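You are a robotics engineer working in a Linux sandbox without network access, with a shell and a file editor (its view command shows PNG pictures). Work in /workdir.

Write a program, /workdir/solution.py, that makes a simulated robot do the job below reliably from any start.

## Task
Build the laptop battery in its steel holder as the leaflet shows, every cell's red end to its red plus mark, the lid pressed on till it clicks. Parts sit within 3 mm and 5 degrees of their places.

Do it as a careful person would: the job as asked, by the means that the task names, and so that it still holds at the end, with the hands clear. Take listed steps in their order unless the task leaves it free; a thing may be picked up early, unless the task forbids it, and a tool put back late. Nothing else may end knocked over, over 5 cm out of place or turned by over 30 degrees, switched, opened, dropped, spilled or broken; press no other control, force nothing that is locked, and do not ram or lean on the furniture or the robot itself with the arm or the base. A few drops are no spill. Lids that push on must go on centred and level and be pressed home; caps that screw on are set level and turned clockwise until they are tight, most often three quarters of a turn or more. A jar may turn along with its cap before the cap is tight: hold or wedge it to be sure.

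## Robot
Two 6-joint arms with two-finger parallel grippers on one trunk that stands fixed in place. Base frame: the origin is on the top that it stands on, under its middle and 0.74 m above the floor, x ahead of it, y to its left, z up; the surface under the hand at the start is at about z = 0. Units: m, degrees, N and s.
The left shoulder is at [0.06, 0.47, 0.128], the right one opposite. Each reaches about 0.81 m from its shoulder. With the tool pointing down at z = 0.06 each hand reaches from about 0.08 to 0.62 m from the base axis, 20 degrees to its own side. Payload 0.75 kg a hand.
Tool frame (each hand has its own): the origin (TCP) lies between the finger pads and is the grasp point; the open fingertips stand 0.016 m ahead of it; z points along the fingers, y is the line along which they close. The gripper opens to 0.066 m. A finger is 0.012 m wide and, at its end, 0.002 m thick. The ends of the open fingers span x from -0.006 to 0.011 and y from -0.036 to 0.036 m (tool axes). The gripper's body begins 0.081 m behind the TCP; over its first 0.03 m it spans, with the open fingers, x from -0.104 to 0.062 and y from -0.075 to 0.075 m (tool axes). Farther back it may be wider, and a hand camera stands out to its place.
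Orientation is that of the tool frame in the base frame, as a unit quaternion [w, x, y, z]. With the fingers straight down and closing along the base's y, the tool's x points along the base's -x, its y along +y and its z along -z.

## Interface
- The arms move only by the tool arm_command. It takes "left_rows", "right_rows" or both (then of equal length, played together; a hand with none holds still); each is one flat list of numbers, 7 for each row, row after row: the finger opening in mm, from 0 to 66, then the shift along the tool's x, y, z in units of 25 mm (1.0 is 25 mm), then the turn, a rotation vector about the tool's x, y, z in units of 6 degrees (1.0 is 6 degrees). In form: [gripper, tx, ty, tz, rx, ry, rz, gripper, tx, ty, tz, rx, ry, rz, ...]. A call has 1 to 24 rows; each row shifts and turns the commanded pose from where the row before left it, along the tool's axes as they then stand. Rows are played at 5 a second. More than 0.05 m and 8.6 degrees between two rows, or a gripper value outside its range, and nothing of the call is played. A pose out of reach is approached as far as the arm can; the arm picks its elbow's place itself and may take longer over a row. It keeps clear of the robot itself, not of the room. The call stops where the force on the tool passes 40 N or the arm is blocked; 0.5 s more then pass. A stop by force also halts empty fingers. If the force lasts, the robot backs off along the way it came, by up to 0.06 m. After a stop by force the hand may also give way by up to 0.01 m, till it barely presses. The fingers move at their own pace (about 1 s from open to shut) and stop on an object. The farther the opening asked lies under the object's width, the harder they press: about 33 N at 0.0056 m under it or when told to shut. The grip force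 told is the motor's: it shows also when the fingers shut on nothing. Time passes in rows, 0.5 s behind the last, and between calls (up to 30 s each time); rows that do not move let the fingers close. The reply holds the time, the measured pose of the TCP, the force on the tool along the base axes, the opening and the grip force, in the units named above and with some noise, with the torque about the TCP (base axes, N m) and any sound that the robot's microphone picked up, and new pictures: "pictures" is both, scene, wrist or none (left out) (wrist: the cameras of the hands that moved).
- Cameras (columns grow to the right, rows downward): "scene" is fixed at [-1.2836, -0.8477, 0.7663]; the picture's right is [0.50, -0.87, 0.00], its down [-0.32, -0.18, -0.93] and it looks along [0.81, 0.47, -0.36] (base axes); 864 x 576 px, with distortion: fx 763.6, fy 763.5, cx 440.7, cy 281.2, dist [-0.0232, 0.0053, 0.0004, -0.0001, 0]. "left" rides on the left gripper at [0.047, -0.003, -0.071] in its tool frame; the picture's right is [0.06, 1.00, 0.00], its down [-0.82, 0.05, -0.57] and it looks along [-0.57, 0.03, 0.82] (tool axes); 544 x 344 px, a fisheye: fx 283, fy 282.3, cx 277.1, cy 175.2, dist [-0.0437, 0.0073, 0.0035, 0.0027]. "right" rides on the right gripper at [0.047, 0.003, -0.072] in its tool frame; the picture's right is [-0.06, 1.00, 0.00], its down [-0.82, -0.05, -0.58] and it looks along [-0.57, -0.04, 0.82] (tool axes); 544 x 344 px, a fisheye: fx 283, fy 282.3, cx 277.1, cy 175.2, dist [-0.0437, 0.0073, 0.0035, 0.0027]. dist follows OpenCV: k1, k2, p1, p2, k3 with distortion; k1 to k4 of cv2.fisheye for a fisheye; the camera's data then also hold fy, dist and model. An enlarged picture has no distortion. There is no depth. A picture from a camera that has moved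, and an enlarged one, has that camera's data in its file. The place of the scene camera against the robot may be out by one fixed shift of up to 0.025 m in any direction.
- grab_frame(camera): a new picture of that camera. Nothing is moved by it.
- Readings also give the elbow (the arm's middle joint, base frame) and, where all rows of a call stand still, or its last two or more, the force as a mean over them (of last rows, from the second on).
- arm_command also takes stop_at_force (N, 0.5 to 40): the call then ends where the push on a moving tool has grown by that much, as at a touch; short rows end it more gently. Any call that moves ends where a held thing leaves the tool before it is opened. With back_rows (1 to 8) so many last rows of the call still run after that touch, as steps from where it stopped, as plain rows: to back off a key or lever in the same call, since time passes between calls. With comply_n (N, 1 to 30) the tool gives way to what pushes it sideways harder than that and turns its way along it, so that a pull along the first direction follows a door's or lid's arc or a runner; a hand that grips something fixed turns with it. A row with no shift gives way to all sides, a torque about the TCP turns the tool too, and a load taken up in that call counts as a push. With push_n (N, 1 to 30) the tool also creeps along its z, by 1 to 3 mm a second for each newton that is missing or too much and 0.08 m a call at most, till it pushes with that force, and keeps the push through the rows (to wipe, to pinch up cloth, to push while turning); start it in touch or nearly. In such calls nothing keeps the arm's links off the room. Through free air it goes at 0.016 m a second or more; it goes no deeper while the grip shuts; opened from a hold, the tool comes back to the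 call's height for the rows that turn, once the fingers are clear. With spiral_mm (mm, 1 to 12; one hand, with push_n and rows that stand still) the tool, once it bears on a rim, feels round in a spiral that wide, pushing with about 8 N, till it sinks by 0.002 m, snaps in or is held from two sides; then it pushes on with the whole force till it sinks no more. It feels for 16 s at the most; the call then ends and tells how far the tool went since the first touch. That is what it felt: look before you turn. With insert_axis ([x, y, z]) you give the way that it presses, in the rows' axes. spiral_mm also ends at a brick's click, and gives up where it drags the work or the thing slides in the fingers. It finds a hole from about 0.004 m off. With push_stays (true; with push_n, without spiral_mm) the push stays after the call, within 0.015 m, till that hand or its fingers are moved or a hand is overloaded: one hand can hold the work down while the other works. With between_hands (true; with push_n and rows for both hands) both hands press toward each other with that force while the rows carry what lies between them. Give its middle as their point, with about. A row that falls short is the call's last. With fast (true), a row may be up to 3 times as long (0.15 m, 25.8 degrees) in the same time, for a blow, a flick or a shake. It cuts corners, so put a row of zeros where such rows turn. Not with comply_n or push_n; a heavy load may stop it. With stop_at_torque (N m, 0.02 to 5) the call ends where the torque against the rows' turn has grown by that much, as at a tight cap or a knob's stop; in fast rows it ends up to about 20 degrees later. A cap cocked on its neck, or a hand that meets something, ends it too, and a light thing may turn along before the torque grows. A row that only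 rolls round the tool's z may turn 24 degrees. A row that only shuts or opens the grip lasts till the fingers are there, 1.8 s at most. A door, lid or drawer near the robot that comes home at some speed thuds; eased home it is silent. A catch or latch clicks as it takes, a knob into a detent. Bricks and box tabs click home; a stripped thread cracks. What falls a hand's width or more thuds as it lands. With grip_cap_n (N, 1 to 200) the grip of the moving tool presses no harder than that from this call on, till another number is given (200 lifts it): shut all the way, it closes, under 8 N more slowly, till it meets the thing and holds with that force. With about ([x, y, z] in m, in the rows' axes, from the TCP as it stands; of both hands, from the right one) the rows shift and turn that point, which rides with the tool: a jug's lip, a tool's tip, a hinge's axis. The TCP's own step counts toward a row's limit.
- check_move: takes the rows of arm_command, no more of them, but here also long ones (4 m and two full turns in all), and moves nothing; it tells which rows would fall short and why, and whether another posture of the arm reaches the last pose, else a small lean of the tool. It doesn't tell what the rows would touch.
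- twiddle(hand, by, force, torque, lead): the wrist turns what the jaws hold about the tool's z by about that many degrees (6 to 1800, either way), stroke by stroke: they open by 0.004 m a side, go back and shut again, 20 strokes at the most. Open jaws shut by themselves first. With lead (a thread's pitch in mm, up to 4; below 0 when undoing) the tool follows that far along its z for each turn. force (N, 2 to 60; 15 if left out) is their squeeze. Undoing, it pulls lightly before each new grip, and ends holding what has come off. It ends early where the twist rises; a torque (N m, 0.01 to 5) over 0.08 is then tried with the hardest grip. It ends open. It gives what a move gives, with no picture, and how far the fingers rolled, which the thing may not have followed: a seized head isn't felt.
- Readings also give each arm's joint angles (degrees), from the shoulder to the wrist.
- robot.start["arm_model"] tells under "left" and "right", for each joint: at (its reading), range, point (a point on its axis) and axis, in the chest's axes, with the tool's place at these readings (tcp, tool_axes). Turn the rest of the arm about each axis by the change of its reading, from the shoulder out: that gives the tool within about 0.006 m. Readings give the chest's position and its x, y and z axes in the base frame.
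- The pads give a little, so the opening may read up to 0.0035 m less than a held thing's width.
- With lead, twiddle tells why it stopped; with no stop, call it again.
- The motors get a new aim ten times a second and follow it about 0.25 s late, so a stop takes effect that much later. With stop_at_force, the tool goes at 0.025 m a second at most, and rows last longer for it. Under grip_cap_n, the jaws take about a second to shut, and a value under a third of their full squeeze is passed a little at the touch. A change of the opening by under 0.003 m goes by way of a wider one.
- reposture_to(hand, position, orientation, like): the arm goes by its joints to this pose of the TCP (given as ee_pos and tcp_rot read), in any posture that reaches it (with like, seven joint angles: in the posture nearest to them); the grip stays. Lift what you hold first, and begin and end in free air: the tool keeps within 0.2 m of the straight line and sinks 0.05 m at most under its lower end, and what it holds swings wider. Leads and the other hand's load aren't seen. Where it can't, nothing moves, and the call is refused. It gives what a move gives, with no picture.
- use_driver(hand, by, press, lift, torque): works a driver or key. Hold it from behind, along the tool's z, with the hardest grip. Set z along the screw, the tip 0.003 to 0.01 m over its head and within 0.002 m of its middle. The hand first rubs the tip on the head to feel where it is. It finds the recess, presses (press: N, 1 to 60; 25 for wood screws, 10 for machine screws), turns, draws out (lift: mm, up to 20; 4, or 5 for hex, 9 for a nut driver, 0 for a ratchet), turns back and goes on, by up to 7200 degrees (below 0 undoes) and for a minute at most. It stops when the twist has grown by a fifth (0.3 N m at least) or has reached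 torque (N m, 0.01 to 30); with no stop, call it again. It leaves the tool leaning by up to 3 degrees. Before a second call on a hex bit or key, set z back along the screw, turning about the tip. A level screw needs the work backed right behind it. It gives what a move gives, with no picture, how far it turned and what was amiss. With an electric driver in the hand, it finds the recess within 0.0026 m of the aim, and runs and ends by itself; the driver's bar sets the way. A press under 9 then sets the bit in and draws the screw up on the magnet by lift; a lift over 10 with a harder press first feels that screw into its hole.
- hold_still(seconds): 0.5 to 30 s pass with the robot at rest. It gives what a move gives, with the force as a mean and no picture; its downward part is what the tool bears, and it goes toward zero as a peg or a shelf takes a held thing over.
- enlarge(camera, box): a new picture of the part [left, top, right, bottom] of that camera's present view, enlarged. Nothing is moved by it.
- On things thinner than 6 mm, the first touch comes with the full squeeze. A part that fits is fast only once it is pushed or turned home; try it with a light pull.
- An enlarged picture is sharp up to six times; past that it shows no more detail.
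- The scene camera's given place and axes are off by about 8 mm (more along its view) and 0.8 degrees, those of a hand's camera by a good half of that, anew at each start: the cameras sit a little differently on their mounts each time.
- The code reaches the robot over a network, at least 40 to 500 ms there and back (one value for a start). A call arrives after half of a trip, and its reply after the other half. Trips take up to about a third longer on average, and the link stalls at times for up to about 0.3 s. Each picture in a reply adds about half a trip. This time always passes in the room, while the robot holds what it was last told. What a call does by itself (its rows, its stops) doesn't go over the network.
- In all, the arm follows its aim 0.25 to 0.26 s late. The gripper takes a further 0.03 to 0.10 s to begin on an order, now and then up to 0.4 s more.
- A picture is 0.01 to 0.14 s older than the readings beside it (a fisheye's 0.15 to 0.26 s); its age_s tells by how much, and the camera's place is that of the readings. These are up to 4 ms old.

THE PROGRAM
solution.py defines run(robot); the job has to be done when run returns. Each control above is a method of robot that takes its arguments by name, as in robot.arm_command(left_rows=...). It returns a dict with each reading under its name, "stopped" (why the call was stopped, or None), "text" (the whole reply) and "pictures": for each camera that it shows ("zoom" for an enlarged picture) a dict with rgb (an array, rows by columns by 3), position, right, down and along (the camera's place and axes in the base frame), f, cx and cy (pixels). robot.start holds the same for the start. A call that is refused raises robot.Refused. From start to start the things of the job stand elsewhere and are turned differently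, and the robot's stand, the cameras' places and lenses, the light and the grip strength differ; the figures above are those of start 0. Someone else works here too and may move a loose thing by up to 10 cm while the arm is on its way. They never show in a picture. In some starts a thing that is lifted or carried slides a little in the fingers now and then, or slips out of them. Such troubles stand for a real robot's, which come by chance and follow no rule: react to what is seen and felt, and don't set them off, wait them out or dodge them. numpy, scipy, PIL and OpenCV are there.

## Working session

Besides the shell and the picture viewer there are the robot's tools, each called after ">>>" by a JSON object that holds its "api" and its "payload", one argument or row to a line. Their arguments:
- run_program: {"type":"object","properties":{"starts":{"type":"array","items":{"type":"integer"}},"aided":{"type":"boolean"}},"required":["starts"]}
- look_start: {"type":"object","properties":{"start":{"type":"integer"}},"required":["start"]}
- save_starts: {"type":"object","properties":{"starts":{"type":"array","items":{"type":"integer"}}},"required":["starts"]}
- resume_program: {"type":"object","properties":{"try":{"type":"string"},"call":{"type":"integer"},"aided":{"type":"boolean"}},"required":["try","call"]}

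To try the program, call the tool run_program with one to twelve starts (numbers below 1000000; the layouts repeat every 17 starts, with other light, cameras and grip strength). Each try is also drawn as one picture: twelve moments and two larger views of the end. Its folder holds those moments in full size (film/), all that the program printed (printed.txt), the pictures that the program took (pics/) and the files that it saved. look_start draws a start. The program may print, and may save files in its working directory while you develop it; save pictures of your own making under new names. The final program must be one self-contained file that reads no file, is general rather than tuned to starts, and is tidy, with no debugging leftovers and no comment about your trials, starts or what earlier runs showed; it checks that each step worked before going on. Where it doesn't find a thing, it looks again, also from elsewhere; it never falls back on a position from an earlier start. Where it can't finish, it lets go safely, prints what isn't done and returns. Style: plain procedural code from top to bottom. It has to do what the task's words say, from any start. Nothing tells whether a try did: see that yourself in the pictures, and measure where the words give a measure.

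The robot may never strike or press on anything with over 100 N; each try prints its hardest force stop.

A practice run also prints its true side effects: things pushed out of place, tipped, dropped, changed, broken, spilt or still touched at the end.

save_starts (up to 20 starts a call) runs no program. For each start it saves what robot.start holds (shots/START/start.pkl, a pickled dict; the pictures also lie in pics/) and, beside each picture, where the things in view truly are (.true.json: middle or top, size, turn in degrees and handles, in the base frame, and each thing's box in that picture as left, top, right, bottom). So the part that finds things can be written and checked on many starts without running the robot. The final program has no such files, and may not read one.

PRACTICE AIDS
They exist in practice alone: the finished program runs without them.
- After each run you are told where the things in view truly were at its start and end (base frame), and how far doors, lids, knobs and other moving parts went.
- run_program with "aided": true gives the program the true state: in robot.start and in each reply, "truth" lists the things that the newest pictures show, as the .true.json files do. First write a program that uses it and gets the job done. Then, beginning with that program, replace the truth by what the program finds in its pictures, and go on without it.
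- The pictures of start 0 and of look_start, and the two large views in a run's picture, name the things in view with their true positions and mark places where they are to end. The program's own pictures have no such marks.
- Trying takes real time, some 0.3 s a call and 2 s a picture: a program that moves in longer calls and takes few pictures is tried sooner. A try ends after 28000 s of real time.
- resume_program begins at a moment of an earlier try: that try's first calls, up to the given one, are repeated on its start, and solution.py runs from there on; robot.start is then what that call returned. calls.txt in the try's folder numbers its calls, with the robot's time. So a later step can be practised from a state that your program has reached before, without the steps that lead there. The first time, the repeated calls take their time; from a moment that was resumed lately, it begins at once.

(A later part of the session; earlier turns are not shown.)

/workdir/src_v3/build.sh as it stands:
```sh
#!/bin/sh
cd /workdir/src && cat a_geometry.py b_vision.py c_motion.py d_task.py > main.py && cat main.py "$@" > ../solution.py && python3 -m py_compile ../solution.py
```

```bash
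cd /workdir && cat src/e_task.py z_dev.py src/z_dev.py 2>/dev/null
```

```text
# ---------------------------------------------------------------- taking a part

# For each kind: the hand's pose on it; the width held; the openings to take it and to let it go; the height over its
# seat at which it enters; the push that shows that it has landed; the width of the enlargements; how it may move in
# the fingers and how it may lie in its seat (a doubt and a search for each).
GRIPS = {"shell": {"hand": pose(z=6.5), "width": 55.3, "open": 66, "free": 66, "mouth": 8, "force": 6.5, "zoom": 0,
                   "slip": ((3, 0.2, 1.5, 1, 4, 1), (8, 0, 0, 0, 8, 0)), "play": ((2, 2, 2, 3, 2, 1), (3, 3, 4, 0, 0, 0))},
         "plate": {"hand": pose(z=11.5, yaw=90), "width": 3.6, "open": 16, "free": 30, "mouth": 10, "force": 3, "zoom": 190,
                   "slip": ((0.2, 3, 1, 2, 0.7, 0.7), (0, 9, 0, 0, 0, 0)), "play": ((1, 2, 2, 4, 4, 1), (3, 3, 4, 0, 0, 0))},
         "board": {"hand": pose(0, 2.4, 11.8), "width": 6.4, "open": 18, "free": 22, "mouth": 10, "force": 3.5, "zoom": 190,
                   "slip": ((3, 0.2, 1, 1, 0.05, 1), (8, 0, 0, 0, 0, 0)), "play": ((2, 1, 2, 4, 1, 1), (3, 2, 4, 0, 0, 0))},
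         "cell": {"hand": pose(z=-2), "width": 18, "open": 25, "free": 21.5, "mouth": 0, "force": 6, "zoom": 190,
                  "slip": ((3, 0.2, 1.5, 0.01, 4, 1), (8, 0, 0, 0, 8, 0)), "play": ((0.02, 1, 4, 0.01, 8, 1), (0, 2, 7, 0, 12, 0))},
         "lid": {"hand": pose(z=7), "width": 59, "open": 66, "free": 66, "mouth": 8, "force": 3, "zoom": 0,
                 "slip": ((3, 0.2, 1.5, 1, 4, 1), (8, 0, 0, 0, 8, 0)), "play": ((2, 2, 2, 3, 2, 1), (3, 3, 4, 0, 0, 0))}}


def facing(arm, frame):
    """No turn or a half turn, whichever makes a hand lined up with the frame look away from its shoulder."""
    return pose(yaw=180 * (frame[1, 0] * arm["sign"] > 0))


def choose_grip(arm, name):
    """The hand's pose on the part, and the roll about the part's x that keeps the hand clear of its own shoulder."""
    grip, things = GRIPS[kind(name)]["hand"], arm["things"]
    if kind(name) == "plate":
        return grip @ pose(yaw=180 * (things["holder"][0, 1] < 0)), 0
    if kind(name) != "cell":
        return grip @ facing(arm, things["holder"]), 0
    away = outward(arm, things[name][:3, 3])
    pitch_sign, roll_sign = np.sign(away @ things[name][:3, 0]), -np.sign(away @ things[name][:3, 1])
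    for pitch, roll in ((0, 0), (0, 8), (0, 14), (0, 19), (15, 14), (15, 19), (0, 23), (28, 14), (28, 19), (15, 23), (28, 23), (0, 27),
                        (15, 27), (0, 31), (0, 35), (0, 40)):
        leaning = pose(z=roll / 16 + pitch / 15) @ grip @ pose(pitch=pitch * pitch_sign) @ facing(arm, things["holder"])
        part = pose(*-3 * away) @ things[name] @ pose(roll=roll * roll_sign)
        if in_reach(arm, route(arm, part @ pose(z=35) @ leaning) + [part @ leaning]):
            return leaning, roll * roll_sign
    raise RuntimeError(f"{name} is out of reach")


def holds(arm):
    width = GRIPS[kind(arm["held"])]["width"]
    return width - 2.4 < 1000 * reading(arm, "opening") < width + 1.5


def draw_out(arm):
    """Slides a long part out from under the arm's foot, just above the table."""
    hand = hand_pose(arm)
    for shift in range(0, 100, 5):
        shoulder = moved(inv(hand @ pose(shift)), arm["shoulder"])
        if norm(np.maximum(np.abs(shoulder[:2]) - (109, 30), 0)) > 125:
            break
    if shift:
        go(arm, hand @ pose(6, 0, 14, pitch=-3), hand @ pose(shift + 3, 0, 14, pitch=-3), stride=8)


def is_near(first, second, distance):
    return norm(first[:3, 3] - second[:3, 3]) < distance


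def pick(arm, name):
    spec, things = GRIPS[kind(name)], arm["things"]
    group = [other for other in RACKED if "rack" in things and other in things and is_near(things[other], things["rack"] @ RACKED[other], 10)]
    group = ["rack"] + group if name in group else [name]
    tilt = 0.4 if things[name][2, 2] > 0.9995 else 4
    tilts = (0.01 if kind(name) == "cell" else tilt, tilt)
    grip, roll = choose_grip(arm, name)
    arm["opening"] = max(spec["open"], 45)
    travel(arm, things[name] @ pose(roll=roll) @ pose(z=55) @ grip)
    if measure(look(arm), things, group, (8, 8, 3, *tilts, 4), (15, 15, 0, 0, 0, 6)) < 0.55:
        raise RuntimeError(f"{name} is not where it was seen")
    go(arm, things[name] @ pose(roll=roll) @ pose(z=24) @ grip)
    view = look(arm, spec["zoom"] and 210, things[name][:3, 3])
    if measure(view, things, group, (2, 2, 2, *tilts, 1), (3, 3, 0, 0, 0, 0)) < 0.55:
        raise RuntimeError(f"{name} is not where it was seen")
    if name == "board":
        measure(view, things, [name], (2, 1, 0.5, 1, 0.1, 1), (5, 0, 0, 0, 0, 0))
    on_holder = is_near(things[name], seat_of(arm, name), 15)
    arm["opening"] = min(spec["open"], spec["free"]) if on_holder else spec["open"]
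    part = things[name] @ pose(roll=roll)
    height = glide(arm, part @ grip, part[:3, 2], force=4)
    ease(arm)
    if on_holder:
        set_opening(arm, 0, grip_cap_n=3)
    set_opening(arm, 0, grip_cap_n=200)
    arm["held"], arm["grasp"], arm["taken at"] = name, inv(grip) @ pose(z=-height), hand_pose(arm)
    if not holds(arm):
        raise RuntimeError(f"{name} was not gripped")
    if spec["width"] > 50:
        draw_out(arm)
    rise(arm, 15)


def arm_for(arms, name):
    """The arm that holds the part or is nearest to it; if neither knows where it is, they look for it."""
    for arm in list(arms):
        if not any(name in other["things"] for other in arms):
            make_room(arms, arm)
            take_stock(arm)
    seeing = [arm for arm in arms if name in arm["things"]]
    if not seeing:
        raise RuntimeError(f"{name} was not found")
    make_room(arms, max(seeing, key=lambda arm: (arm["held"] == name, arm["things"][name][1, 3] * arm["sign"] + 150 * (arm is arms[0]))))
    return arms[0]


def make_room(arms, arm):
    """Parks the other arm, and puts this one first in the list."""
    arms.sort(key=lambda other: other is not arm)
    park(arms[1])


# ---------------------------------------------------------------- building a part in

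def off_seat(arm, name):
    return to_twist(inv(seat_of(arm, name)) @ arm["things"][name])


def over_seat(arm, height):
    """The hand's pose with the held part that high over its seat; in the front row the finger must land on the wall."""
    ahead = 1.0 if SEATS[arm["held"]][1, 3] == FRONT_ROW else 0.0
    return seat_of(arm, arm["held"]) @ pose(0, -ahead, height) @ inv(arm["grasp"])


def look_at_held(arm, zoom=True):
    """Corrects how the held part lies in the fingers, and gives the view."""
    name = arm["held"]
    view = look(arm, zoom and GRIPS[kind(name)]["zoom"], moved(hand_pose(arm), (-15, 0, -5)))
    held = {name: view["hand"] @ arm["grasp"]}
    measure(view, held, [name], *GRIPS[kind(name)]["slip"])
    arm["things"][name], arm["grasp"] = held[name], inv(view["hand"]) @ held[name]
    if not holds(arm):
        raise RuntimeError(f"{name} has slipped out of the fingers")
    return view


def bring(arm):
    """Carries the held part to its seat, and follows the holder if it has been moved.

    A wide part hides the holder, so the camera looks from beside it; that only tells whether it still stands there.
    """
    wide, followed = GRIPS[kind(arm["held"])]["width"] > 50, False
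    for _ in range(3):
        holder, shell = arm["things"]["holder"], arm["shell"]
        beside = pose(70 if holder[0, 3] < 180 else -70, 75 * arm["sign"]) if wide else np.eye(4)
        travel(arm, beside @ over_seat(arm, 48))
        if see_holder(arm, look_at_held(arm, zoom=False), 14):
            if wide and not followed and is_near(holder, arm["things"]["holder"], 5):
                arm["things"]["holder"], arm["shell"] = holder, shell
            return
        arm["things"]["holder"], followed = find_holder(arm)[0], True
    raise RuntimeError("the holder is not where it was seen")


def lower(arm):
    """Lowers the held part into its seat; tells whether it went in."""
    name = arm["held"]
    spec = GRIPS[kind(name)]
    go(arm, over_seat(arm, 32 if kind(name) == "cell" else 27), stride=10)
    view = look_at_held(arm)
    if spec["width"] < 50:
        see_holder(arm, view)
    if name == "lid":
        # It centres itself from just over the rim; in the fingers it would jolt the shell and tip the plates.
        glide(arm, over_seat(arm, spec["mouth"]), force=spec["force"])
        look_at_held(arm)
        line_up(arm, over_seat(arm, spec["mouth"]), 218)
        return True
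    height = glide(arm, over_seat(arm, 0), mouth=spec["mouth"], force=spec["force"], beyond=3)
    if kind(name) != "cell":
        return height < 2.8
    look_at_held(arm)
    off = off_seat(arm, name)
    print(name, "held", off.round(1))
    if off[2] > 9.5 or abs(off[4]) > 12:
        return False
    ease(arm)
    slide(arm, np.sign(off[4]) * seat_of(arm, name)[:3, 0], 3.5)
    return True


def let_go(arm):
    """Opens the fingers and lifts them; if they wedge between walls, it first takes the part a little higher."""
    opening = GRIPS[kind(arm["held"])]["free"]
    ease(arm, 1.5)
    for _ in range(3):
        set_opening(arm, opening)
        if 1000 * reading(arm, "opening") > opening - 1.3:
            break
        set_opening(arm, 0)
        slide(arm, np.array([0, 0, 1.0]), 2, 0.55)
    else:
        set_opening(arm, opening)
    arm["held"] = None
    rise(arm, 25)


def inspect(arm, name):
    """Looks slantwise at the part just let go; tells whether it sits in its seat, and gives the view."""
    things = arm["things"]
    arm["opening"] = 66
    go(arm, put_at(hand_pose(arm), seat_of(arm, name)[:3, 3] * (1, 1, 0) + (0, 0, 58)) @ pose(-5 if kind(name) == "plate" else -45))
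    things[name] = seat_of(arm, name)
    view = look(arm, GRIPS[kind(name)]["zoom"] and 220, things[name][:3, 3])
    see_holder(arm, view, 3)
    things[name] = seat_of(arm, name)
    score = measure(view, things, [name], *GRIPS[kind(name)]["play"])
    points = np.vstack([body["points"] for body in SHAPES[kind(name)]])
    raised = (moved(inv(seat_of(arm, name)) @ things[name], points) - points)[:, 2].max()
    off = off_seat(arm, name)
    print(name, "seated", round(score, 2), off.round(1), round(raised, 1))
    if score < 0.45:
        raise RuntimeError(f"{name} is not in its seat")
    return raised < 3.3 and (kind(name) != "cell" or abs(off[4]) < 2.5), view


def build_in(arms, name):
    for _ in range(5):
        arm = arm_for(arms, name)
        if not arm["held"]:
            if GRIPS[kind(name)]["width"] > 50:
                view_holder(arm, -67 * facing(arm, arm["things"]["holder"])[0, 0])
            pick(arm, name)
        bring(arm)
        for _ in range(3):
            if lower(arm):
                break
            ease(arm)
            rise(arm, 30)
        else:
            raise RuntimeError(f"{name} does not go in")
        let_go(arm)
        seated, view = inspect(arm, name)
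        if seated:
            arm["built"].append(name)
            return view
    raise RuntimeError(f"{name} does not sit in its seat")


# ---------------------------------------------------------------- setting parts upright and closing the lid

PLATES = ("plate 1", "plate 2")
LEAN = 1.3  # how far the top of an upright plate may seem to be from over its slot


def lean_of(arm, view, name):
    """How far the top of a plate is from over its slot, along the holder's x; zero if the view does not show it."""
    things = dict(arm["things"], **{name: seat_of(arm, name)})
    measure(view, things, [name], (1, 1, 0.02, 0.02, 6, 0.5), (4, 0, 0, 0, 0, 0))
    lean = moved(inv(seat_of(arm, name)) @ things[name], (0, 0, 17))[0]
    print(name, "lean", lean)
    return lean


def straighten(arms, name):
    """Pushes a leaning plate upright with the edge of one finger, between the rows of cells; tells whether it had to."""
    arm = arms[0]
    for count in range(5):
        lean = lean_of(arm, view_holder(arm, 67 * np.sign(SEATS[name][0, 3]), 220, SEATS[name][:3, 3]), name)
        if abs(lean) < LEAN:
            return count > 0
        side, seat, turn = np.sign(lean), seat_of(arm, name), facing(arm, arm["things"]["holder"])
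        start = seat @ pose(17 * side, 34.5, 13.5) @ turn
        go(arm, pose(z=22) @ start)
        glide(arm, start, force=3)
        ease(arm)
        for _ in range(30):
            gap = side * moved(inv(seat), hand_pose(arm)[:3, 3])[0] - 7.5
            if gap < -1 or gap < 3 and side * lean_of(arm, look(arm), name) < 0.9:
                break
            inch(arm, start, -side * seat[:3, 0], 1.5 if gap > 4.5 else 0.6)
        go(arm, seat @ pose(24 * side, 34.5, 17) @ turn, stride=4)
        rise(arm, 20)
    raise RuntimeError(f"{name} does not stay upright")


def board_lean(arm):
    """How many degrees the board leans to the rear, from where its connector is against the shell's wall."""
    view = view_holder(arm, 0, 100, (0, 22, 28))
    things = dict(arm["things"], board=seat_of(arm, "board") @ pose(y=0.8))
    if measure(view, things, ["board"], (2, 1, 0.01, 0.01, 0.01, 0.3), (3, 0, 0, 0, 0, 0)) < SHOWN:
        raise RuntimeError("the board is not in its slot")
    return ((inv(things["shell"]) @ things["board"])[1, 3] - 19.73) / 0.16


def right_board(arms):
    """Tips a leaning board toward the cells, which levers its foot to the back of the slot; tells whether it had to."""
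    arm = arms[0]
    for count in range(8):
        lean = board_lean(arm)
        print("board", "lean", lean)
        if lean < 2 + count / 3:
            return count > 0
        glide(arm, arm["things"]["shell"] @ pose(0, -1.5, 16) @ facing(arm, arm["things"]["holder"]), force=3)
        ease(arm, 1)
        set_opening(arm, 44, grip_cap_n=3)
        play(arm, [[1000 * reading(arm, "opening") + k / 2, 0, 0, 0, 0, 0, 0] for k in range(18)])
        set_opening(arm, 66, grip_cap_n=200)
        rise(arm, 20)
    raise RuntimeError("the board does not stay upright")


def set_upright(arms):
    """Sets the board and the plates upright, till one round finds nothing to do."""
    for _ in range(4):
        right_board(arms)
        if not any([straighten(arms, name) for name in PLATES]):
            return
    raise RuntimeError("the plates do not stay upright")


def press_lid(arms):
    """Presses on the lid with the shut fingers till it snaps; the push leans so that the soft arm does not drag it."""
    arm = arms[0]
    for x in (0, 45, -45):
        arm["opening"] = 0
        spot = seat_of(arm, "lid") @ pose(x, 0, 15) @ facing(arm, arm["things"]["holder"])
        travel(arm, pose(z=25) @ spot)
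        glide(arm, spot, force=2.5, beyond=4)
        way = unit((0, 0, -1) - 0.5 * outward(arm, spot[:3, 3]))
        snapped = any(press(arm, way, force) for force in (8, 14, 19, 24, 30))
        for force in (12, 5, 1):
            press(arm, way, force)
        slide(arm, -way, 3)
        rise(arm, 20)
        if snapped:
            if not inspect(arm, "lid")[0]:
                raise RuntimeError("the lid does not sit level")
            return
    raise RuntimeError("the lid has not clicked")


# ---------------------------------------------------------------- the job

def back_off(arm):
    """After a trouble: opens fingers that have lost their part, lifts the hand and forgets the loose things."""
    if arm["held"] and not holds(arm):
        set_opening(arm, GRIPS[kind(arm["held"])]["free"])
        arm["held"] = None
    if hand_pose(arm)[2, 3] < 50:
        rise(arm, 25)
    if not arm["held"]:
        arm["things"] = {name: place for name, place in arm["things"].items() if name in arm["built"] + ["holder"]}


def attempt(step, arms, *details):
    """Does a step of the job, and starts it again after a trouble."""
    for left in reversed(range(6)):
        try:
            return step(arms, *details)
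        except (RuntimeError, arms[0]["robot"].Refused) as trouble:
            print("trouble", trouble)
            back_off(arms[0])
            if not left:
                raise


def get_ready(arms, arm):
    make_room(arms, arm)
    calibrate(arm)
    take_stock(arm)


def clear_away(arm):
    """Puts back what the hand still holds, and takes the hand out of the way."""
    if arm["held"]:
        travel(arm, pose(z=30) @ arm["taken at"])
        glide(arm, arm["taken at"], force=3)
        let_go(arm)
    arm["opening"] = 66
    park(arm)


def run(robot):
    built = []
    arms = [new_arm(robot, side, built) for side in ("left", "right")]
    try:
        for arm in arms:
            go(arm, pose(220, 330 * arm["sign"], 210), pose(220, 330 * arm["sign"], 200, -90 * arm["sign"]))
        for arm in list(arms):
            attempt(get_ready, arms, arm)
        for name in SEATS:
            if name == "lid":
                attempt(set_upright, arms)
            view = attempt(build_in, arms, name)
            for plate in [plate for plate in PLATES if plate in built and name != "lid" and abs(lean_of(arms[0], view, plate)) > LEAN]:
                attempt(straighten, arms, plate)
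        attempt(press_lid, arms)
        print("The battery is built and its lid has clicked.")
    except (RuntimeError, robot.Refused) as trouble:
        print(f"Stopped, as {trouble}. Not done:", ", ".join([name for name in SEATS if name not in built] + ["pressing the lid on"]))
    for arm in arms:
        try:
            clear_away(arm)
        except (RuntimeError, robot.Refused) as trouble:
            print(f"The {arm['side']} hand is not clear: {trouble}")


# ---- development only ----
import pickle as _pickle, re as _re, time as _time, traceback as _tb
np.set_printoptions(precision=2,suppress=True,linewidth=200)
_D={'n':0}
def _say(*a):
    if 'txt' in _D: print(_D['n'],*a,file=_D['txt'],flush=True)
def _strip(x):
    if isinstance(x,dict): return {k:_strip(v) for k,v in x.items() if k not in('rgb','robot')}
    if isinstance(x,(list,tuple)): return type(x)(_strip(v) for v in x)
    return x
def _put(x): _pickle.dump(_strip(x),_D['log']); _D['log'].flush()
class _Rec:
    def __init__(s,robot):
        s._r=robot; s.start=robot.start; s.Refused=robot.Refused; _put(('start',{},robot.start))
    def __getattr__(s,n):
        f=getattr(s._r,n)
        def call(**k):
            _D['n']+=1
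            try: r=f(**k)
            except s.Refused as e:
                _say('REFUSED',n,e); raise
            for c,p in r.get('pictures',{}).items(): p['file']='%03d_%s.png'%(_D['n'],c)
            x=[l for l in r['text'].split('\n') if not _re.match('left_|right_|chest|time_s|right joints allow|left joints allow|stops so far',l)]
            if x and n not in('enlarge','grab_frame','check_move'): _say('TEXT',r['stopped'],' | '.join(x)[:400])
            if 'truth' in r: _D['truth']=r['truth']
            _put((n,k,r)); return r
        return call
def _wrap(name,after,before=None):
    f=globals()[name]
    def g(*a,**k):
        b=before(*a,**k) if before else None; t=_time.process_time(); out=f(*a,**k); after(out,b,_time.process_time()-t,*a,**k); return out
    globals()[name]=g
def _m(out,b,t,view,things,names,doubt,*spans,riders=()):
    _put(('measure',dict(n=_D['n'],view=view,things=b,names=list(names),doubt=doubt,spans=spans,riders=list(riders),after=dict(things)),out))
    _say('measure',names[0],len(names),'%.2f'%out,to_twist(inv(b[names[0]])@things[names[0]]).round(1),'%.1fs'%t)
def _note():
    if 'job' in _D: _put(('note',_D['job'],None))
def _state(about):
    T=_D.get('truth',[]); sh=[x for x in T if 'holder' in x['name']]; w=str(about).split()[0] if about else ''
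    if not sh: return ''
    S=pose(*1000*np.array(sh[0]['centre']),sh[0]['yaw']); out=[]
    for x in T:
        p=moved(inv(S),1000*np.array(x['centre']))
        if w in x['name'] and about in SEATS and norm(p[:2]-SEATS[about][:2,3])<14: out.append('(%.0f,%.0f,z%.0f,t%d)'%(*(p[:2]-SEATS[about][:2,3]),1000*x['centre'][2],x['tilt']))
    return ' '.join(out)
def _all(tag): _say(tag,' '.join(n[:2]+_state(n) for n in SEATS))
_print=print
def print(*a,**k):
    if 'file' in k: _print(*a,**k)
    else: _say('PRINT',*[round(x,2) if isinstance(x,float) else x for x in a],'|',_state(a[0] if a and isinstance(a[0],str) else '')); _D.get('loud') and _print(*a)
_run=run
def run(robot):
    _D['log']=open('log.pkl','wb'); _D['txt']=open('dev.txt','w')
    _wrap('measure',_m,lambda view,things,*a,**k:dict(things))
    _wrap('match',lambda out,b,t,views,shape,h,tints,*a:(_put(('match',dict(views=views,args=(h,tints)+a),out)),_say('match',tints,[(round(float(s),2),int(p[0,3]),int(p[1,3]),int(yaw_of(p))) for s,p in out],'%.1fs'%t)))
    _wrap('calibrate',lambda out,b,t,arm:(_say('calibrate',arm['errors'],to_twist(arm['eye']@inv(b)),to_twist(arm['things']['holder']),'%.1fs'%t),_put(('arm',arm,None))),lambda arm:arm['eye'])
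    _wrap('slide',lambda out,b,t,arm,way,*a:_say('slide',_D['n']-b[0],'steps',(hand_pose(arm)-b[1])[:3,3].round(1),reading(arm,'contact_force')),lambda arm,*a:(_D['n'],hand_pose(arm)))
    _wrap('new_arm',lambda out,*a:(_D.setdefault('job',[]).append(out),_put(('arm',out,None))))
    _wrap('press_lid',lambda *a:None,lambda *a:_all('before press'))
    _wrap('set_upright',lambda *a:_all('upright'))
    _wrap('glide',lambda out,b,t,arm,goal,*a,**k:(_put(('glide',dict(arm=arm,goal=goal,n0=b,n=_D['n']),out)),_say('glide',_D['n']-b,'steps h=%.1f'%out,to_twist(inv(goal)@hand_pose(arm)).round(1),reading(arm,'contact_force'))),lambda *a,**k:_D['n'])
    _wrap('set_opening',lambda out,b,t,arm,*a,**k:_say('opening',a,1000*reading(arm,'opening'),reading(arm,'grip_force')))
    _wrap('pick',lambda *a,**k:None,lambda arm,name:_say('== pick',name,arm['side'],'t=',arm['reply']['time_s']))
    for _n in ('pick','bring','park','lower','inspect','straighten','right_board','back_off','take_stock','press_lid'): _wrap(_n,lambda *a,**k:_note(),lambda *a,**k:_note())
    try: _run(_Rec(robot))
    except Exception: _say(_tb.format_exc()); _print('CRASH')
    _all('END')
```

```bash
cd /workdir/src && cat build.sh a_geometry.py b_vision.py
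```

```text
#!/bin/sh
cd /workdir/src && cat a_geometry.py b_vision.py c_motion.py d_find.py e_task.py > main.py && cat main.py "$@" > ../solution.py && python3 -m py_compile ../solution.py
"""Build the six-cell laptop battery in its steel holder, guided by the two hand cameras.

Lengths are in mm and angles in degrees. A pose is a 4 x 4 matrix in the base frame. A thing's x
points to the battery's plus end, its y to the rear and its z up. A hand's origin lies between the
ends of its fingers; its z points up the fingers, and its x is the way its camera looks.
"""
import cv2
import numpy as np
from numpy.linalg import inv, norm
from scipy.ndimage import gaussian_filter1d
from scipy.spatial import ConvexHull
from scipy.spatial.transform import Rotation


# ---------------------------------------------------------------- poses

def pose(x=0.0, y=0.0, z=0.0, yaw=0.0, pitch=0.0, roll=0.0):
    out = np.eye(4)
    out[:3, :3] = Rotation.from_euler("ZYX", [yaw, pitch, roll], degrees=True).as_matrix()
    out[:3, 3] = x, y, z
    return out


def from_twist(twist):
    out = np.eye(4)
    out[:3, :3] = Rotation.from_rotvec(twist[3:], degrees=True).as_matrix()
    out[:3, 3] = twist[:3]
    return out


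def to_twist(frame):
    return np.r_[frame[:3, 3], Rotation.from_matrix(frame[:3, :3]).as_rotvec(degrees=True)]


def moved(frame, points):
    return np.asarray(points, float) @ frame[:3, :3].T + frame[:3, 3]


def put_at(frame, point):
    return pose(*(point - frame[:3, 3])) @ frame


def yaw_of(frame):
    return np.degrees(np.arctan2(frame[1, 0], frame[0, 0]))


def level(frame, z=0.0):
    return pose(frame[0, 3], frame[1, 3], z, yaw_of(frame))


def unit(vectors):
    return vectors / (norm(vectors, axis=-1, keepdims=True) + 1e-12)


# ---------------------------------------------------------------- shapes of the things

def solid(points, tint):
    """A convex body of one colour, with its faces and the edges between them."""
    points = np.array(points, float)
    hull = ConvexHull(points)
    ends, sides = [], []
    for i, neighbours in enumerate(hull.neighbors):
        for k, j in enumerate(neighbours):
            if i < j and hull.equations[i, :3] @ hull.equations[j, :3] < 0.9999:
                ends.append(np.delete(hull.simplices[i], k))
                sides.append(hull.equations[[i, j]])
    middle = points.mean(0)
    return {"points": points, "ends": np.array(ends), "sides": np.array(sides), "tint": tint, "middle": middle,
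            "radius": norm(points - middle, axis=1).max(), "planes": np.unique(hull.equations.round(6), axis=0)}


def corners(xs, ys, zs):
    return [(x, y, z) for x in xs for y in ys for z in zs]


def box(xs, ys, zs, tint):
    return solid(corners(xs, ys, zs), tint)


def rod(profile, tint):
    angles = np.radians(np.arange(0, 360, 12))
    return solid([(x, radius * np.cos(a), radius * np.sin(a)) for x, radius in profile for a in angles], tint)


def holder_shape():
    shape = [box((-125, 125), (-48, 48), (0, 12), "steel"), box((-100, 100), (-46.8, -35.85), (12, 12.1), "yellow")]
    bar = [(0, 12), (0, 16.4), (1.8, 18.2), (4.5, 18.2), (4.5, 12)]
    for a in (-1, 1):
        for b in (-1, 1):
            shape.append(solid([(a * (107.45 + d), b * y, z) for d, z in bar for y in (12.2, 28.45)], "blue"))
            shape.append(solid([(a * x, b * (28.35 + d), z) for d, z in bar for x in (91.8, 111.95)], "blue"))
    return shape


def shell_shape():
    shape = [box((-107, 107), (-27.6, 27.6), (0, 1.8), "black"), box((-105, 105), (15.7, 18), (1.8, 10.5), "black"),
             box((-105, 105), (-6.3, -3.8), (1.8, 10.5), "black"), box((-105.5, 105.5), (21.15, 25.7), (1.8, 9.1), "white")]
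    wall = [(0, 0), (0, 11.6), (0.5, 12.1), (1.5, 12.1), (1.5, 0)]
    for a in (-1, 1):
        shape.append(solid([(x, a * (27.65 - d), z) for d, z in wall for x in (-106.5, 106.5)], "black"))
        shape.append(solid([(a * (107 - d), y, z) for d, z in wall for y in (-27.15, 27.15)], "black"))
        shape.append(box((a * 57.5, a * 105.5), (18, 21.15), (1.8, 9.1), "white"))
        shape += [box((a * PITCH / 2 + b * 2, a * PITCH / 2 + b * 3.3), (-26, 16), (1.8, 8), "black") for b in (-1, 1)]
    for x in (-PITCH, 0, PITCH):
        for y in (REAR_ROW, FRONT_ROW):
            shape += [box((x + 16.36, x + 30.92), (y - 6.4, y + 6.4), (1.8, 1.85), "red"),
                      box((x + 18.9, x + 28.27), (y - 0.2, y + 1.8), (1.8, 1.87), "white"),
                      box((x + 22.55, x + 24.6), (y - 3.94, y + 5.54), (1.8, 1.87), "white"),
                      box((x - 27, x - 22.65), (y + 0.74, y + 2.8), (1.8, 1.87), "white")]
    return shape


def fingertips(opening):
    return [solid(corners((-5, 5), (a * (opening / 2 - 0.15), a * (opening / 2 + 1.45)), (0,))
                  + corners((-9, 14), (a * (opening / 2 + 2.4), a * (opening / 2 + 14.35)), (24,)), "black") for a in (-1, 1)]


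def fingers(opening):
    """Somewhat more than what the fingers hide from their camera."""
    shape, y = [], opening / 2 - 0.2
    for a in (-1, 1):
        shape.append(solid(corners((-5.4, 5.4), (a * (y - 0.3), a * (y + 2)), (0,))
                           + corners((-16.5, 28.5), (a * (y + 5), a * (y + 36)), (56,)), "hidden"))
        shape.append(box((-16.5, 22.5), (a * (y + 8), a * (y + 45)), (41, 76), "hidden"))
    return shape


PITCH, REAR_ROW, FRONT_ROW = 72.38, 6.02, -16.12
SHAPES = {
    "holder": holder_shape(),
    "shell": shell_shape(),
    "rack": [box((-104, 104), (-29.6, 29.6), (0, 5), "tan"), box((-19, 99), (-4, 4), (5, 13), "tan"),
             box((-92.7, -83.7), (-24, 24), (5, 13), "tan"), box((-52.7, -43.7), (-24, 24), (5, 13), "tan")],
    "plate": [box((-1.8, 1.8), (-19.8, 19.8), (15, 17), "ivory"), box((-0.8, 0.8), (-19.8, 19.8), (0, 4.5), "ivory"),
              box((-1.8, 1.8), (-19.8, -17.8), (4.5, 15), "ivory"), box((-1.8, 1.8), (17.8, 19.8), (4.5, 15), "ivory"),
              box((-1.8, 1.8), (-17.8, 17.8), (4.5, 15), "steel")],
    "board": [box((-55, 55), (-0.8, 0.8), (0, 16), "olive"), box((-13.1, 13.1), (0.8, 5.6), (10.2, 16.4), "blue")],
    "cell": [rod(((-32.3, 8.4), (-31.7, 9), (20.5, 9)), "green"), rod(((20.5, 9), (31, 9)), "red"),
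             rod(((-32.45, 7.4), (-32.3, 7.4)), "metal")],
    "lid": [solid(corners((-109, 109), (-29.5, 29.5), (0, 13.7)) + corners((-108.7, 108.7), (-29.2, 29.2), (14,)), "black"),
            box((-48.6, 22.25), (-5.2, 4.6), (14, 14.1), "white")],
}

# The mix of red, green and blue that rises on entering a body of each tint.
CONTRAST = {"red": (1, -0.5, -0.5), "green": (-0.8, 1, -0.2), "blue": (-1, 0, 1), "yellow": (0.5, 0.5, -1), "tan": (1, 0, -1),
            "black": (-0.33, -0.33, -0.33), "white": (0, 0.5, 0.5), "ivory": (-0.5, 0, 1), "olive": (-1.2, 2, -0.8),
            "metal": (0.8, -1, 0.2)}
FAINT = ("metal", "olive")

# Where the parts stand in the parts rack.
RACKED = {"plate 1": pose(-88.2, 0, 5), "plate 2": pose(-48.2, 0, 5), "board": pose(40, 0.2, 5)}
# Where the shell belongs on the holder and the other parts on the shell, in the leaflet's order.
SEATS = {"shell": pose(0, 0, 12), "plate 1": pose(-PITCH / 2, -5, 1.8), "plate 2": pose(PITCH / 2, -5, 1.8),
         "board": pose(0, 19.5, 1.8),
         "cell 1": pose(PITCH, REAR_ROW, 10.9), "cell 2": pose(0, REAR_ROW, 10.9), "cell 3": pose(-PITCH, REAR_ROW, 10.9),
         "cell 4": pose(PITCH, FRONT_ROW, 10.9), "cell 5": pose(0, FRONT_ROW, 10.9), "cell 6": pose(-PITCH, FRONT_ROW, 10.9),
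         "lid": pose(0, 0, 7.6)}


def kind(name):
    return name.split()[0]


# ---------------------------------------------------------------- pictures

def project(picture, points):
    if picture.get("model") != "fisheye":
        return picture["f"] * points[:, :2] / np.maximum(points[:, 2:], 1e-3) + (picture["cx"], picture["cy"])
    radius = norm(points[:, :2], axis=1, keepdims=True) + 1e-9
    angle = np.arctan2(radius, points[:, 2:])
    bent = angle * np.polyval([*picture["dist"][::-1], 1], angle ** 2)
    return points[:, :2] * bent / radius * (picture["f"], picture["fy"]) + (picture["cx"] - 0.5, picture["cy"] - 0.5)


def rays(picture, pixels):
    if picture.get("model") != "fisheye":
        return unit(np.c_[(pixels - (picture["cx"], picture["cy"])) / picture["f"], np.ones(len(pixels))])
    flat = (pixels - (picture["cx"] - 0.5, picture["cy"] - 0.5)) / (picture["f"], picture["fy"])
    angle = bent = norm(flat, axis=1, keepdims=True)
    for _ in range(8):
        angle = bent / np.polyval([*picture["dist"][::-1], 1], angle ** 2)
    return np.c_[unit(flat) * np.sin(angle), np.cos(angle)]


def sample(image, pixels):
    pixels = pixels.astype(np.float32)
    return cv2.remap(image.astype(np.float32), pixels[..., 0], pixels[..., 1], cv2.INTER_LINEAR, borderMode=cv2.BORDER_REPLICATE)


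def in_picture(picture, pixels):
    return np.all((pixels > 4) & (pixels < np.array(picture["rgb"].shape[1::-1]) - 5), axis=-1)


def cast(scene, directions):
    """Distance and tint of what each ray meets first; the scene lists (pose before the camera, shape)."""
    depth, tint = np.full(len(directions), np.inf), np.full(len(directions), "", "U8")
    for frame, shape in scene:
        eye, ways = inv(frame)[:3, 3], directions @ frame[:3, :3]
        for body in shape:
            toward = body["middle"] - eye
            near = np.flatnonzero(toward @ toward - (ways @ toward) ** 2 < body["radius"] ** 2)
            if len(near):
                slope = ways[near] @ body["planes"][:, :3].T + 1e-12
                reach = -(body["planes"] @ np.r_[eye, 1]) / slope
                enter, leave = np.where(slope < 0, reach, -np.inf).max(1), np.where(slope > 0, reach, np.inf).min(1)
                hit = (enter < leave) & (enter > 0) & (enter < depth[near])
                depth[near[hit]], tint[near[hit]] = enter[hit], body["tint"]
    return depth, tint


def outline(picture, frame, model, others):
    """Points of the model's visible colour borders, with their inward direction in the picture and their contrast.

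    A point is worth the more, the fewer others share its tint and direction.
    """
    found = [np.zeros((0, 12))]
    tints = []
    for place, shape in model:
        eye = inv(frame @ place)[:, 3]
        for body in shape:
            if body["tint"] in CONTRAST:
                facing = body["sides"] @ eye > 0
                for a, b in body["points"][body["ends"][facing[:, 0] != facing[:, 1]]]:
                    count = int(min(150, picture["f"] * norm(unit(a - eye[:3]) - unit(b - eye[:3])) / 5 + 0.7))
                    a, b, middle = moved(place, [a, b, body["middle"]])
                    points = a + np.outer((np.arange(count) + 0.5) / max(count, 1), b - a)
                    found.append(np.c_[points, np.tile(np.r_[b - a, middle, CONTRAST[body["tint"]]], (count, 1))])
                    tints += [body["tint"]] * count
    found = np.vstack(found)
    seen = moved(frame, found[:, :3])
    keep = in_picture(picture, project(picture, seen)) & (seen[:, 2] > 10)
    points, along, middle, contrast = np.hsplit(found[keep], 4)
    seen, tints = seen[keep], np.array(tints, "U8")[keep]
    pixels = project(picture, seen)
    inward = unit(project(picture, moved(frame, points + 1e-3 * along)) - pixels) @ [[0, 1], [-1, 0]]
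    inward *= np.sign(np.sum((project(picture, moved(frame, points + 1e-3 * (middle - points))) - pixels) * inward, 1))[:, None]
    scene = [(frame @ place, shape) for place, shape in model] + others
    depth, met = cast(scene, rays(picture, np.vstack([pixels, pixels + 1.5 * inward, pixels - 1.5 * inward])))
    _, inside, outside = np.split(met, 3)
    keep = (depth[:len(seen)] > norm(seen, axis=1) - 0.5) & (inside == tints) & (outside != tints) & (outside != "hidden")
    group = np.unique(np.char.add(tints, np.abs(along).argmax(1).astype(str))[keep], return_inverse=True)[1]
    return {"picture": picture, "points": points[keep], "pixels": pixels[keep], "inward": inward[keep], "contrast": contrast[keep],
            "tints": tints[keep], "worth": np.bincount(group)[group] ** -0.5}


def find_edges(border, reach):
    """Adds where the picture shows each point of the border, within reach pixels, and how clearly."""
    steps = np.arange(-reach - 3, reach + 3.01, 0.5)
    line = border["pixels"][:, None] + steps[:, None] * border["inward"][:, None]
    beside = (border["inward"] @ [[0, 1], [-1, 0]])[:, None]
    colours = sum(sample(border["picture"]["rgb"], line + side * beside) for side in (-1.5, 0, 1.5)) / 3
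    rise = 2 * gaussian_filter1d(np.sum(colours * border["contrast"][:, None], 2), 1.6, order=1, mode="nearest")
    before, here, after, steps = rise[:, 5:-7], rise[:, 6:-6], rise[:, 7:-5], steps[6:-6]
    peaks = np.where((here >= before) & (here > after), here, 0)
    best = np.arange(len(here)), np.argmax(peaks * np.exp(-0.5 * (steps / (0.8 * reach)) ** 2), 1)
    fine = 0.25 * (after - before)[best] / np.maximum((2 * here - before - after)[best], 1e-6)
    shift = np.where(peaks[best] > 0, steps[best[1]] + fine, 0)
    border.update(edges=border["pixels"] + shift[:, None] * border["inward"], clear=np.clip((peaks[best] - 1) / 3, 0, 1),
                  reach=np.full(len(shift), reach))


def fit(views, model, placed, doubt, guess, reaches):
    """Finds the numbers x for which the model, at placed(view, x) before the camera, lies on the pictures' edges.

    doubt is how far from zero each number is likely to be.
    """
    x, stiffness = np.array(guess, float), np.diag(np.array(doubt, float) ** -2)
    for reach in reaches:
        borders = [(view, outline(picture, placed(view, x), model, view["others"])) for view in views for picture in view["pictures"]]
        borders = [(view, border) for view, border in borders if len(border["points"]) > 5]
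        if not borders:
            break
        for view, border in borders:
            zoom = border["picture"]["f"] / view["pictures"][0]["f"]
            find_edges(border, max(3, round(reach * zoom ** (1 if reach > 3 else 0.5))))
        clear, scale = (np.concatenate([border[key] for _, border in borders]) for key in ("clear", "reach"))
        for width in (1, 0.7, 0.5, 0.35, 0.25, 0.25):
            misses = misfit(borders, placed, x)
            slopes = np.transpose([(misfit(borders, placed, x + step) - misses) / 1e-3 for step in 1e-3 * np.eye(len(x))])
            weights = clear / (1 + (misses / (width * scale)) ** 2) ** 2 / 4
            x -= np.linalg.solve(slopes.T @ (weights[:, None] * slopes) + stiffness, slopes.T @ (weights * misses) + stiffness @ x)
    return x


def misfit(borders, placed, x):
    return np.concatenate([np.sum((project(b["picture"], moved(placed(view, x), b["points"])) - b["edges"]) * b["inward"], 1)
                           for view, b in borders])


def contrast_at(border, pixels):
    """How plainly, from -1 to 1, the picture shows each point of the border at those pixels."""
    image = cv2.GaussianBlur(border["picture"]["rgb"].astype(np.float32), (0, 0), 1.2)
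    rise = sample(image, pixels + 2 * border["inward"]) - sample(image, pixels - 2 * border["inward"])
    return np.tanh(np.sum(rise * border["contrast"], -1) / 15)


def shown(view, model, frame):
    """How plainly, up to 1, the view shows the borders of all the model's tints at that pose before the camera."""
    borders = [outline(picture, frame, model, view["others"]) for picture in view["pictures"]]
    borders = [dict(border, plain=contrast_at(border, border["pixels"][None])[0]) for border in borders if len(border["points"]) > 5]
    if not borders:
        return 0.0
    plain, worth, tints = (np.concatenate([border[key] for border in borders]) for key in ("plain", "worth", "tints"))
    names, counts = np.unique(tints, return_counts=True)
    scores = [max(0.03, np.average(plain[tints == name], weights=worth[tints == name])) for name in names]
    return np.exp(np.average(np.log(scores), weights=np.minimum(counts, 10) * ~np.isin(names, FAINT) + 1e-6))


def scan(view, model, frame, spans, step):
    """The twist, on a grid of that step within the spans, at which the model's outline shows the most contrast."""
    picture = view["pictures"][0]
    border = outline(picture, frame, model, view["others"])
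    if len(border["points"]) <= 5:
        return np.zeros(6)
    few = np.unique((np.cumsum(border["worth"]) * 250 / border["worth"].sum()).astype(int), return_index=True)[1]
    worth = np.maximum(border["worth"], border["worth"].sum() / 250)[few]
    border.update({key: border[key][few] for key in ("points", "inward", "contrast")})
    steps = [step] * 3 + [np.degrees(step / norm(border["points"], axis=1).max())] * 3
    axes = [size * np.arange(-int(span / size), int(span / size) + 1) for span, size in zip(spans, steps)]
    shifts, twists, scores = np.array(corners(*axes[:3])), [], []
    for turn in corners(*axes[3:]):
        cloud = moved(from_twist((0, 0, 0) + turn), border["points"]) + shifts[:, None]
        pixels = project(picture, moved(frame, cloud.reshape(-1, 3))).reshape(len(shifts), -1, 2)
        twists.append(np.c_[shifts, np.tile(turn, (len(shifts), 1))])
        scores.append(np.average(contrast_at(border, pixels), 1, worth))
    return np.vstack(twists)[np.argmax(np.concatenate(scores) - 0.003 * norm(np.vstack(twists), axis=1))]


def tint_masks(rgb):
    """The pixels of each tint, judged against the grey of the table."""
    colours = cv2.GaussianBlur(rgb.astype(np.float32), (0, 0), 0.7) + 8
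    red, blue, light = np.log(colours[..., 0] / colours[..., 1]), np.log(colours[..., 2] / colours[..., 1]), colours.mean(2)
    grey = (np.abs(red) < 0.2) & (np.abs(blue) < 0.2) & (light > 0.7 * np.percentile(light, 80))
    if grey.any():
        red, blue, light = red - np.median(red[grey]), blue - np.median(blue[grey]), light / np.median(light[grey])
    return {"red": (red > 0.35) & (blue > -0.3), "green": (red < -0.3) & (blue < 0.05), "blue": (blue > 0.2) & (red < -0.1),
            "yellow": (blue < -0.45) & (red > -0.05) & (red < 0.3), "tan": (blue > -0.45) & (blue < -0.13) & (red > 0.03) & (red < 0.3),
            "black": (light < 0.6) & (np.abs(red) < 0.3) & (np.abs(blue) < 0.3)}


def match(views, shape, height, tints, middle, span, count):
    """The likeliest level poses of a shape, as (score, pose), in a map of the table made from the views."""
    step, rim = 2.5, 2.5 * round(max(norm(body["points"], axis=1).max() for body in shape) / 2.5 + 8)
    xs, ys = np.meshgrid(*(np.arange(m - span - rim, m + span + rim, step) for m in middle))
    maps, cover = np.zeros((len(tints),) + xs.shape, np.float32), np.full(xs.shape, 1e-6, np.float32)
    for view in views:
        picture = view["pictures"][0]
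        points = moved(inv(view["camera"]), np.c_[xs.ravel(), ys.ravel(), np.full(xs.size, height)])
        pixels = project(picture, points)
        free = in_picture(picture, pixels) & (cast(view["others"], unit(points))[1] == "")
        weight = (free * ((view["camera"][2, 3] - height) / norm(points, axis=1)) ** 6).reshape(xs.shape)
        masks = tint_masks(picture["rgb"])
        maps += [weight * sample(masks[tint], pixels.reshape(xs.shape + (2,))) for tint in tints]
        cover += weight
    us, vs = np.meshgrid(*[np.arange(-rim, rim + 0.1, step)] * 2)
    plan = cast([(pose(z=-1e5), shape)], unit(np.c_[us.ravel(), vs.ravel(), np.full(us.size, -1e5)]))[1].reshape(us.shape)
    yaws = np.arange(0, 360, 3)
    scores = np.zeros((len(yaws), len(xs) - len(us) + 1, xs.shape[1] - len(us) + 1), np.float32)
    for tint, seen in zip(tints, maps / cover):
        mask = (plan == tint).astype(np.float32)
        stencil = cv2.GaussianBlur(mask, (0, 0), 1.5) - 0.9 * cv2.GaussianBlur(mask, (0, 0), 5)
        stencil /= np.sum(stencil * mask)
        for k, yaw in enumerate(yaws):
            turned = cv2.warpAffine(stencil, cv2.getRotationMatrix2D((rim / step, rim / step), -float(yaw), 1), stencil.shape)
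            scores[k] += np.log(np.clip(cv2.matchTemplate(seen, turned, cv2.TM_CCORR), 1e-3, None)) / len(tints)
    xs, ys = xs[:scores.shape[1], :scores.shape[2]] + rim, ys[:scores.shape[1], :scores.shape[2]] + rim
    found = []
    for _ in range(count):
        k, i, j = np.unravel_index(scores.argmax(), scores.shape)
        found.append((np.exp(scores[k, i, j]), pose(xs[i, j], ys[i, j], 0, yaws[k])))
        apart = np.abs(moved(inv(found[-1][1]), np.stack([xs, ys, 0 * xs], -1)))
        scores[:, (apart[..., 0] < rim) & (apart[..., 1] < rim / 4)] = -np.inf
    return found
```

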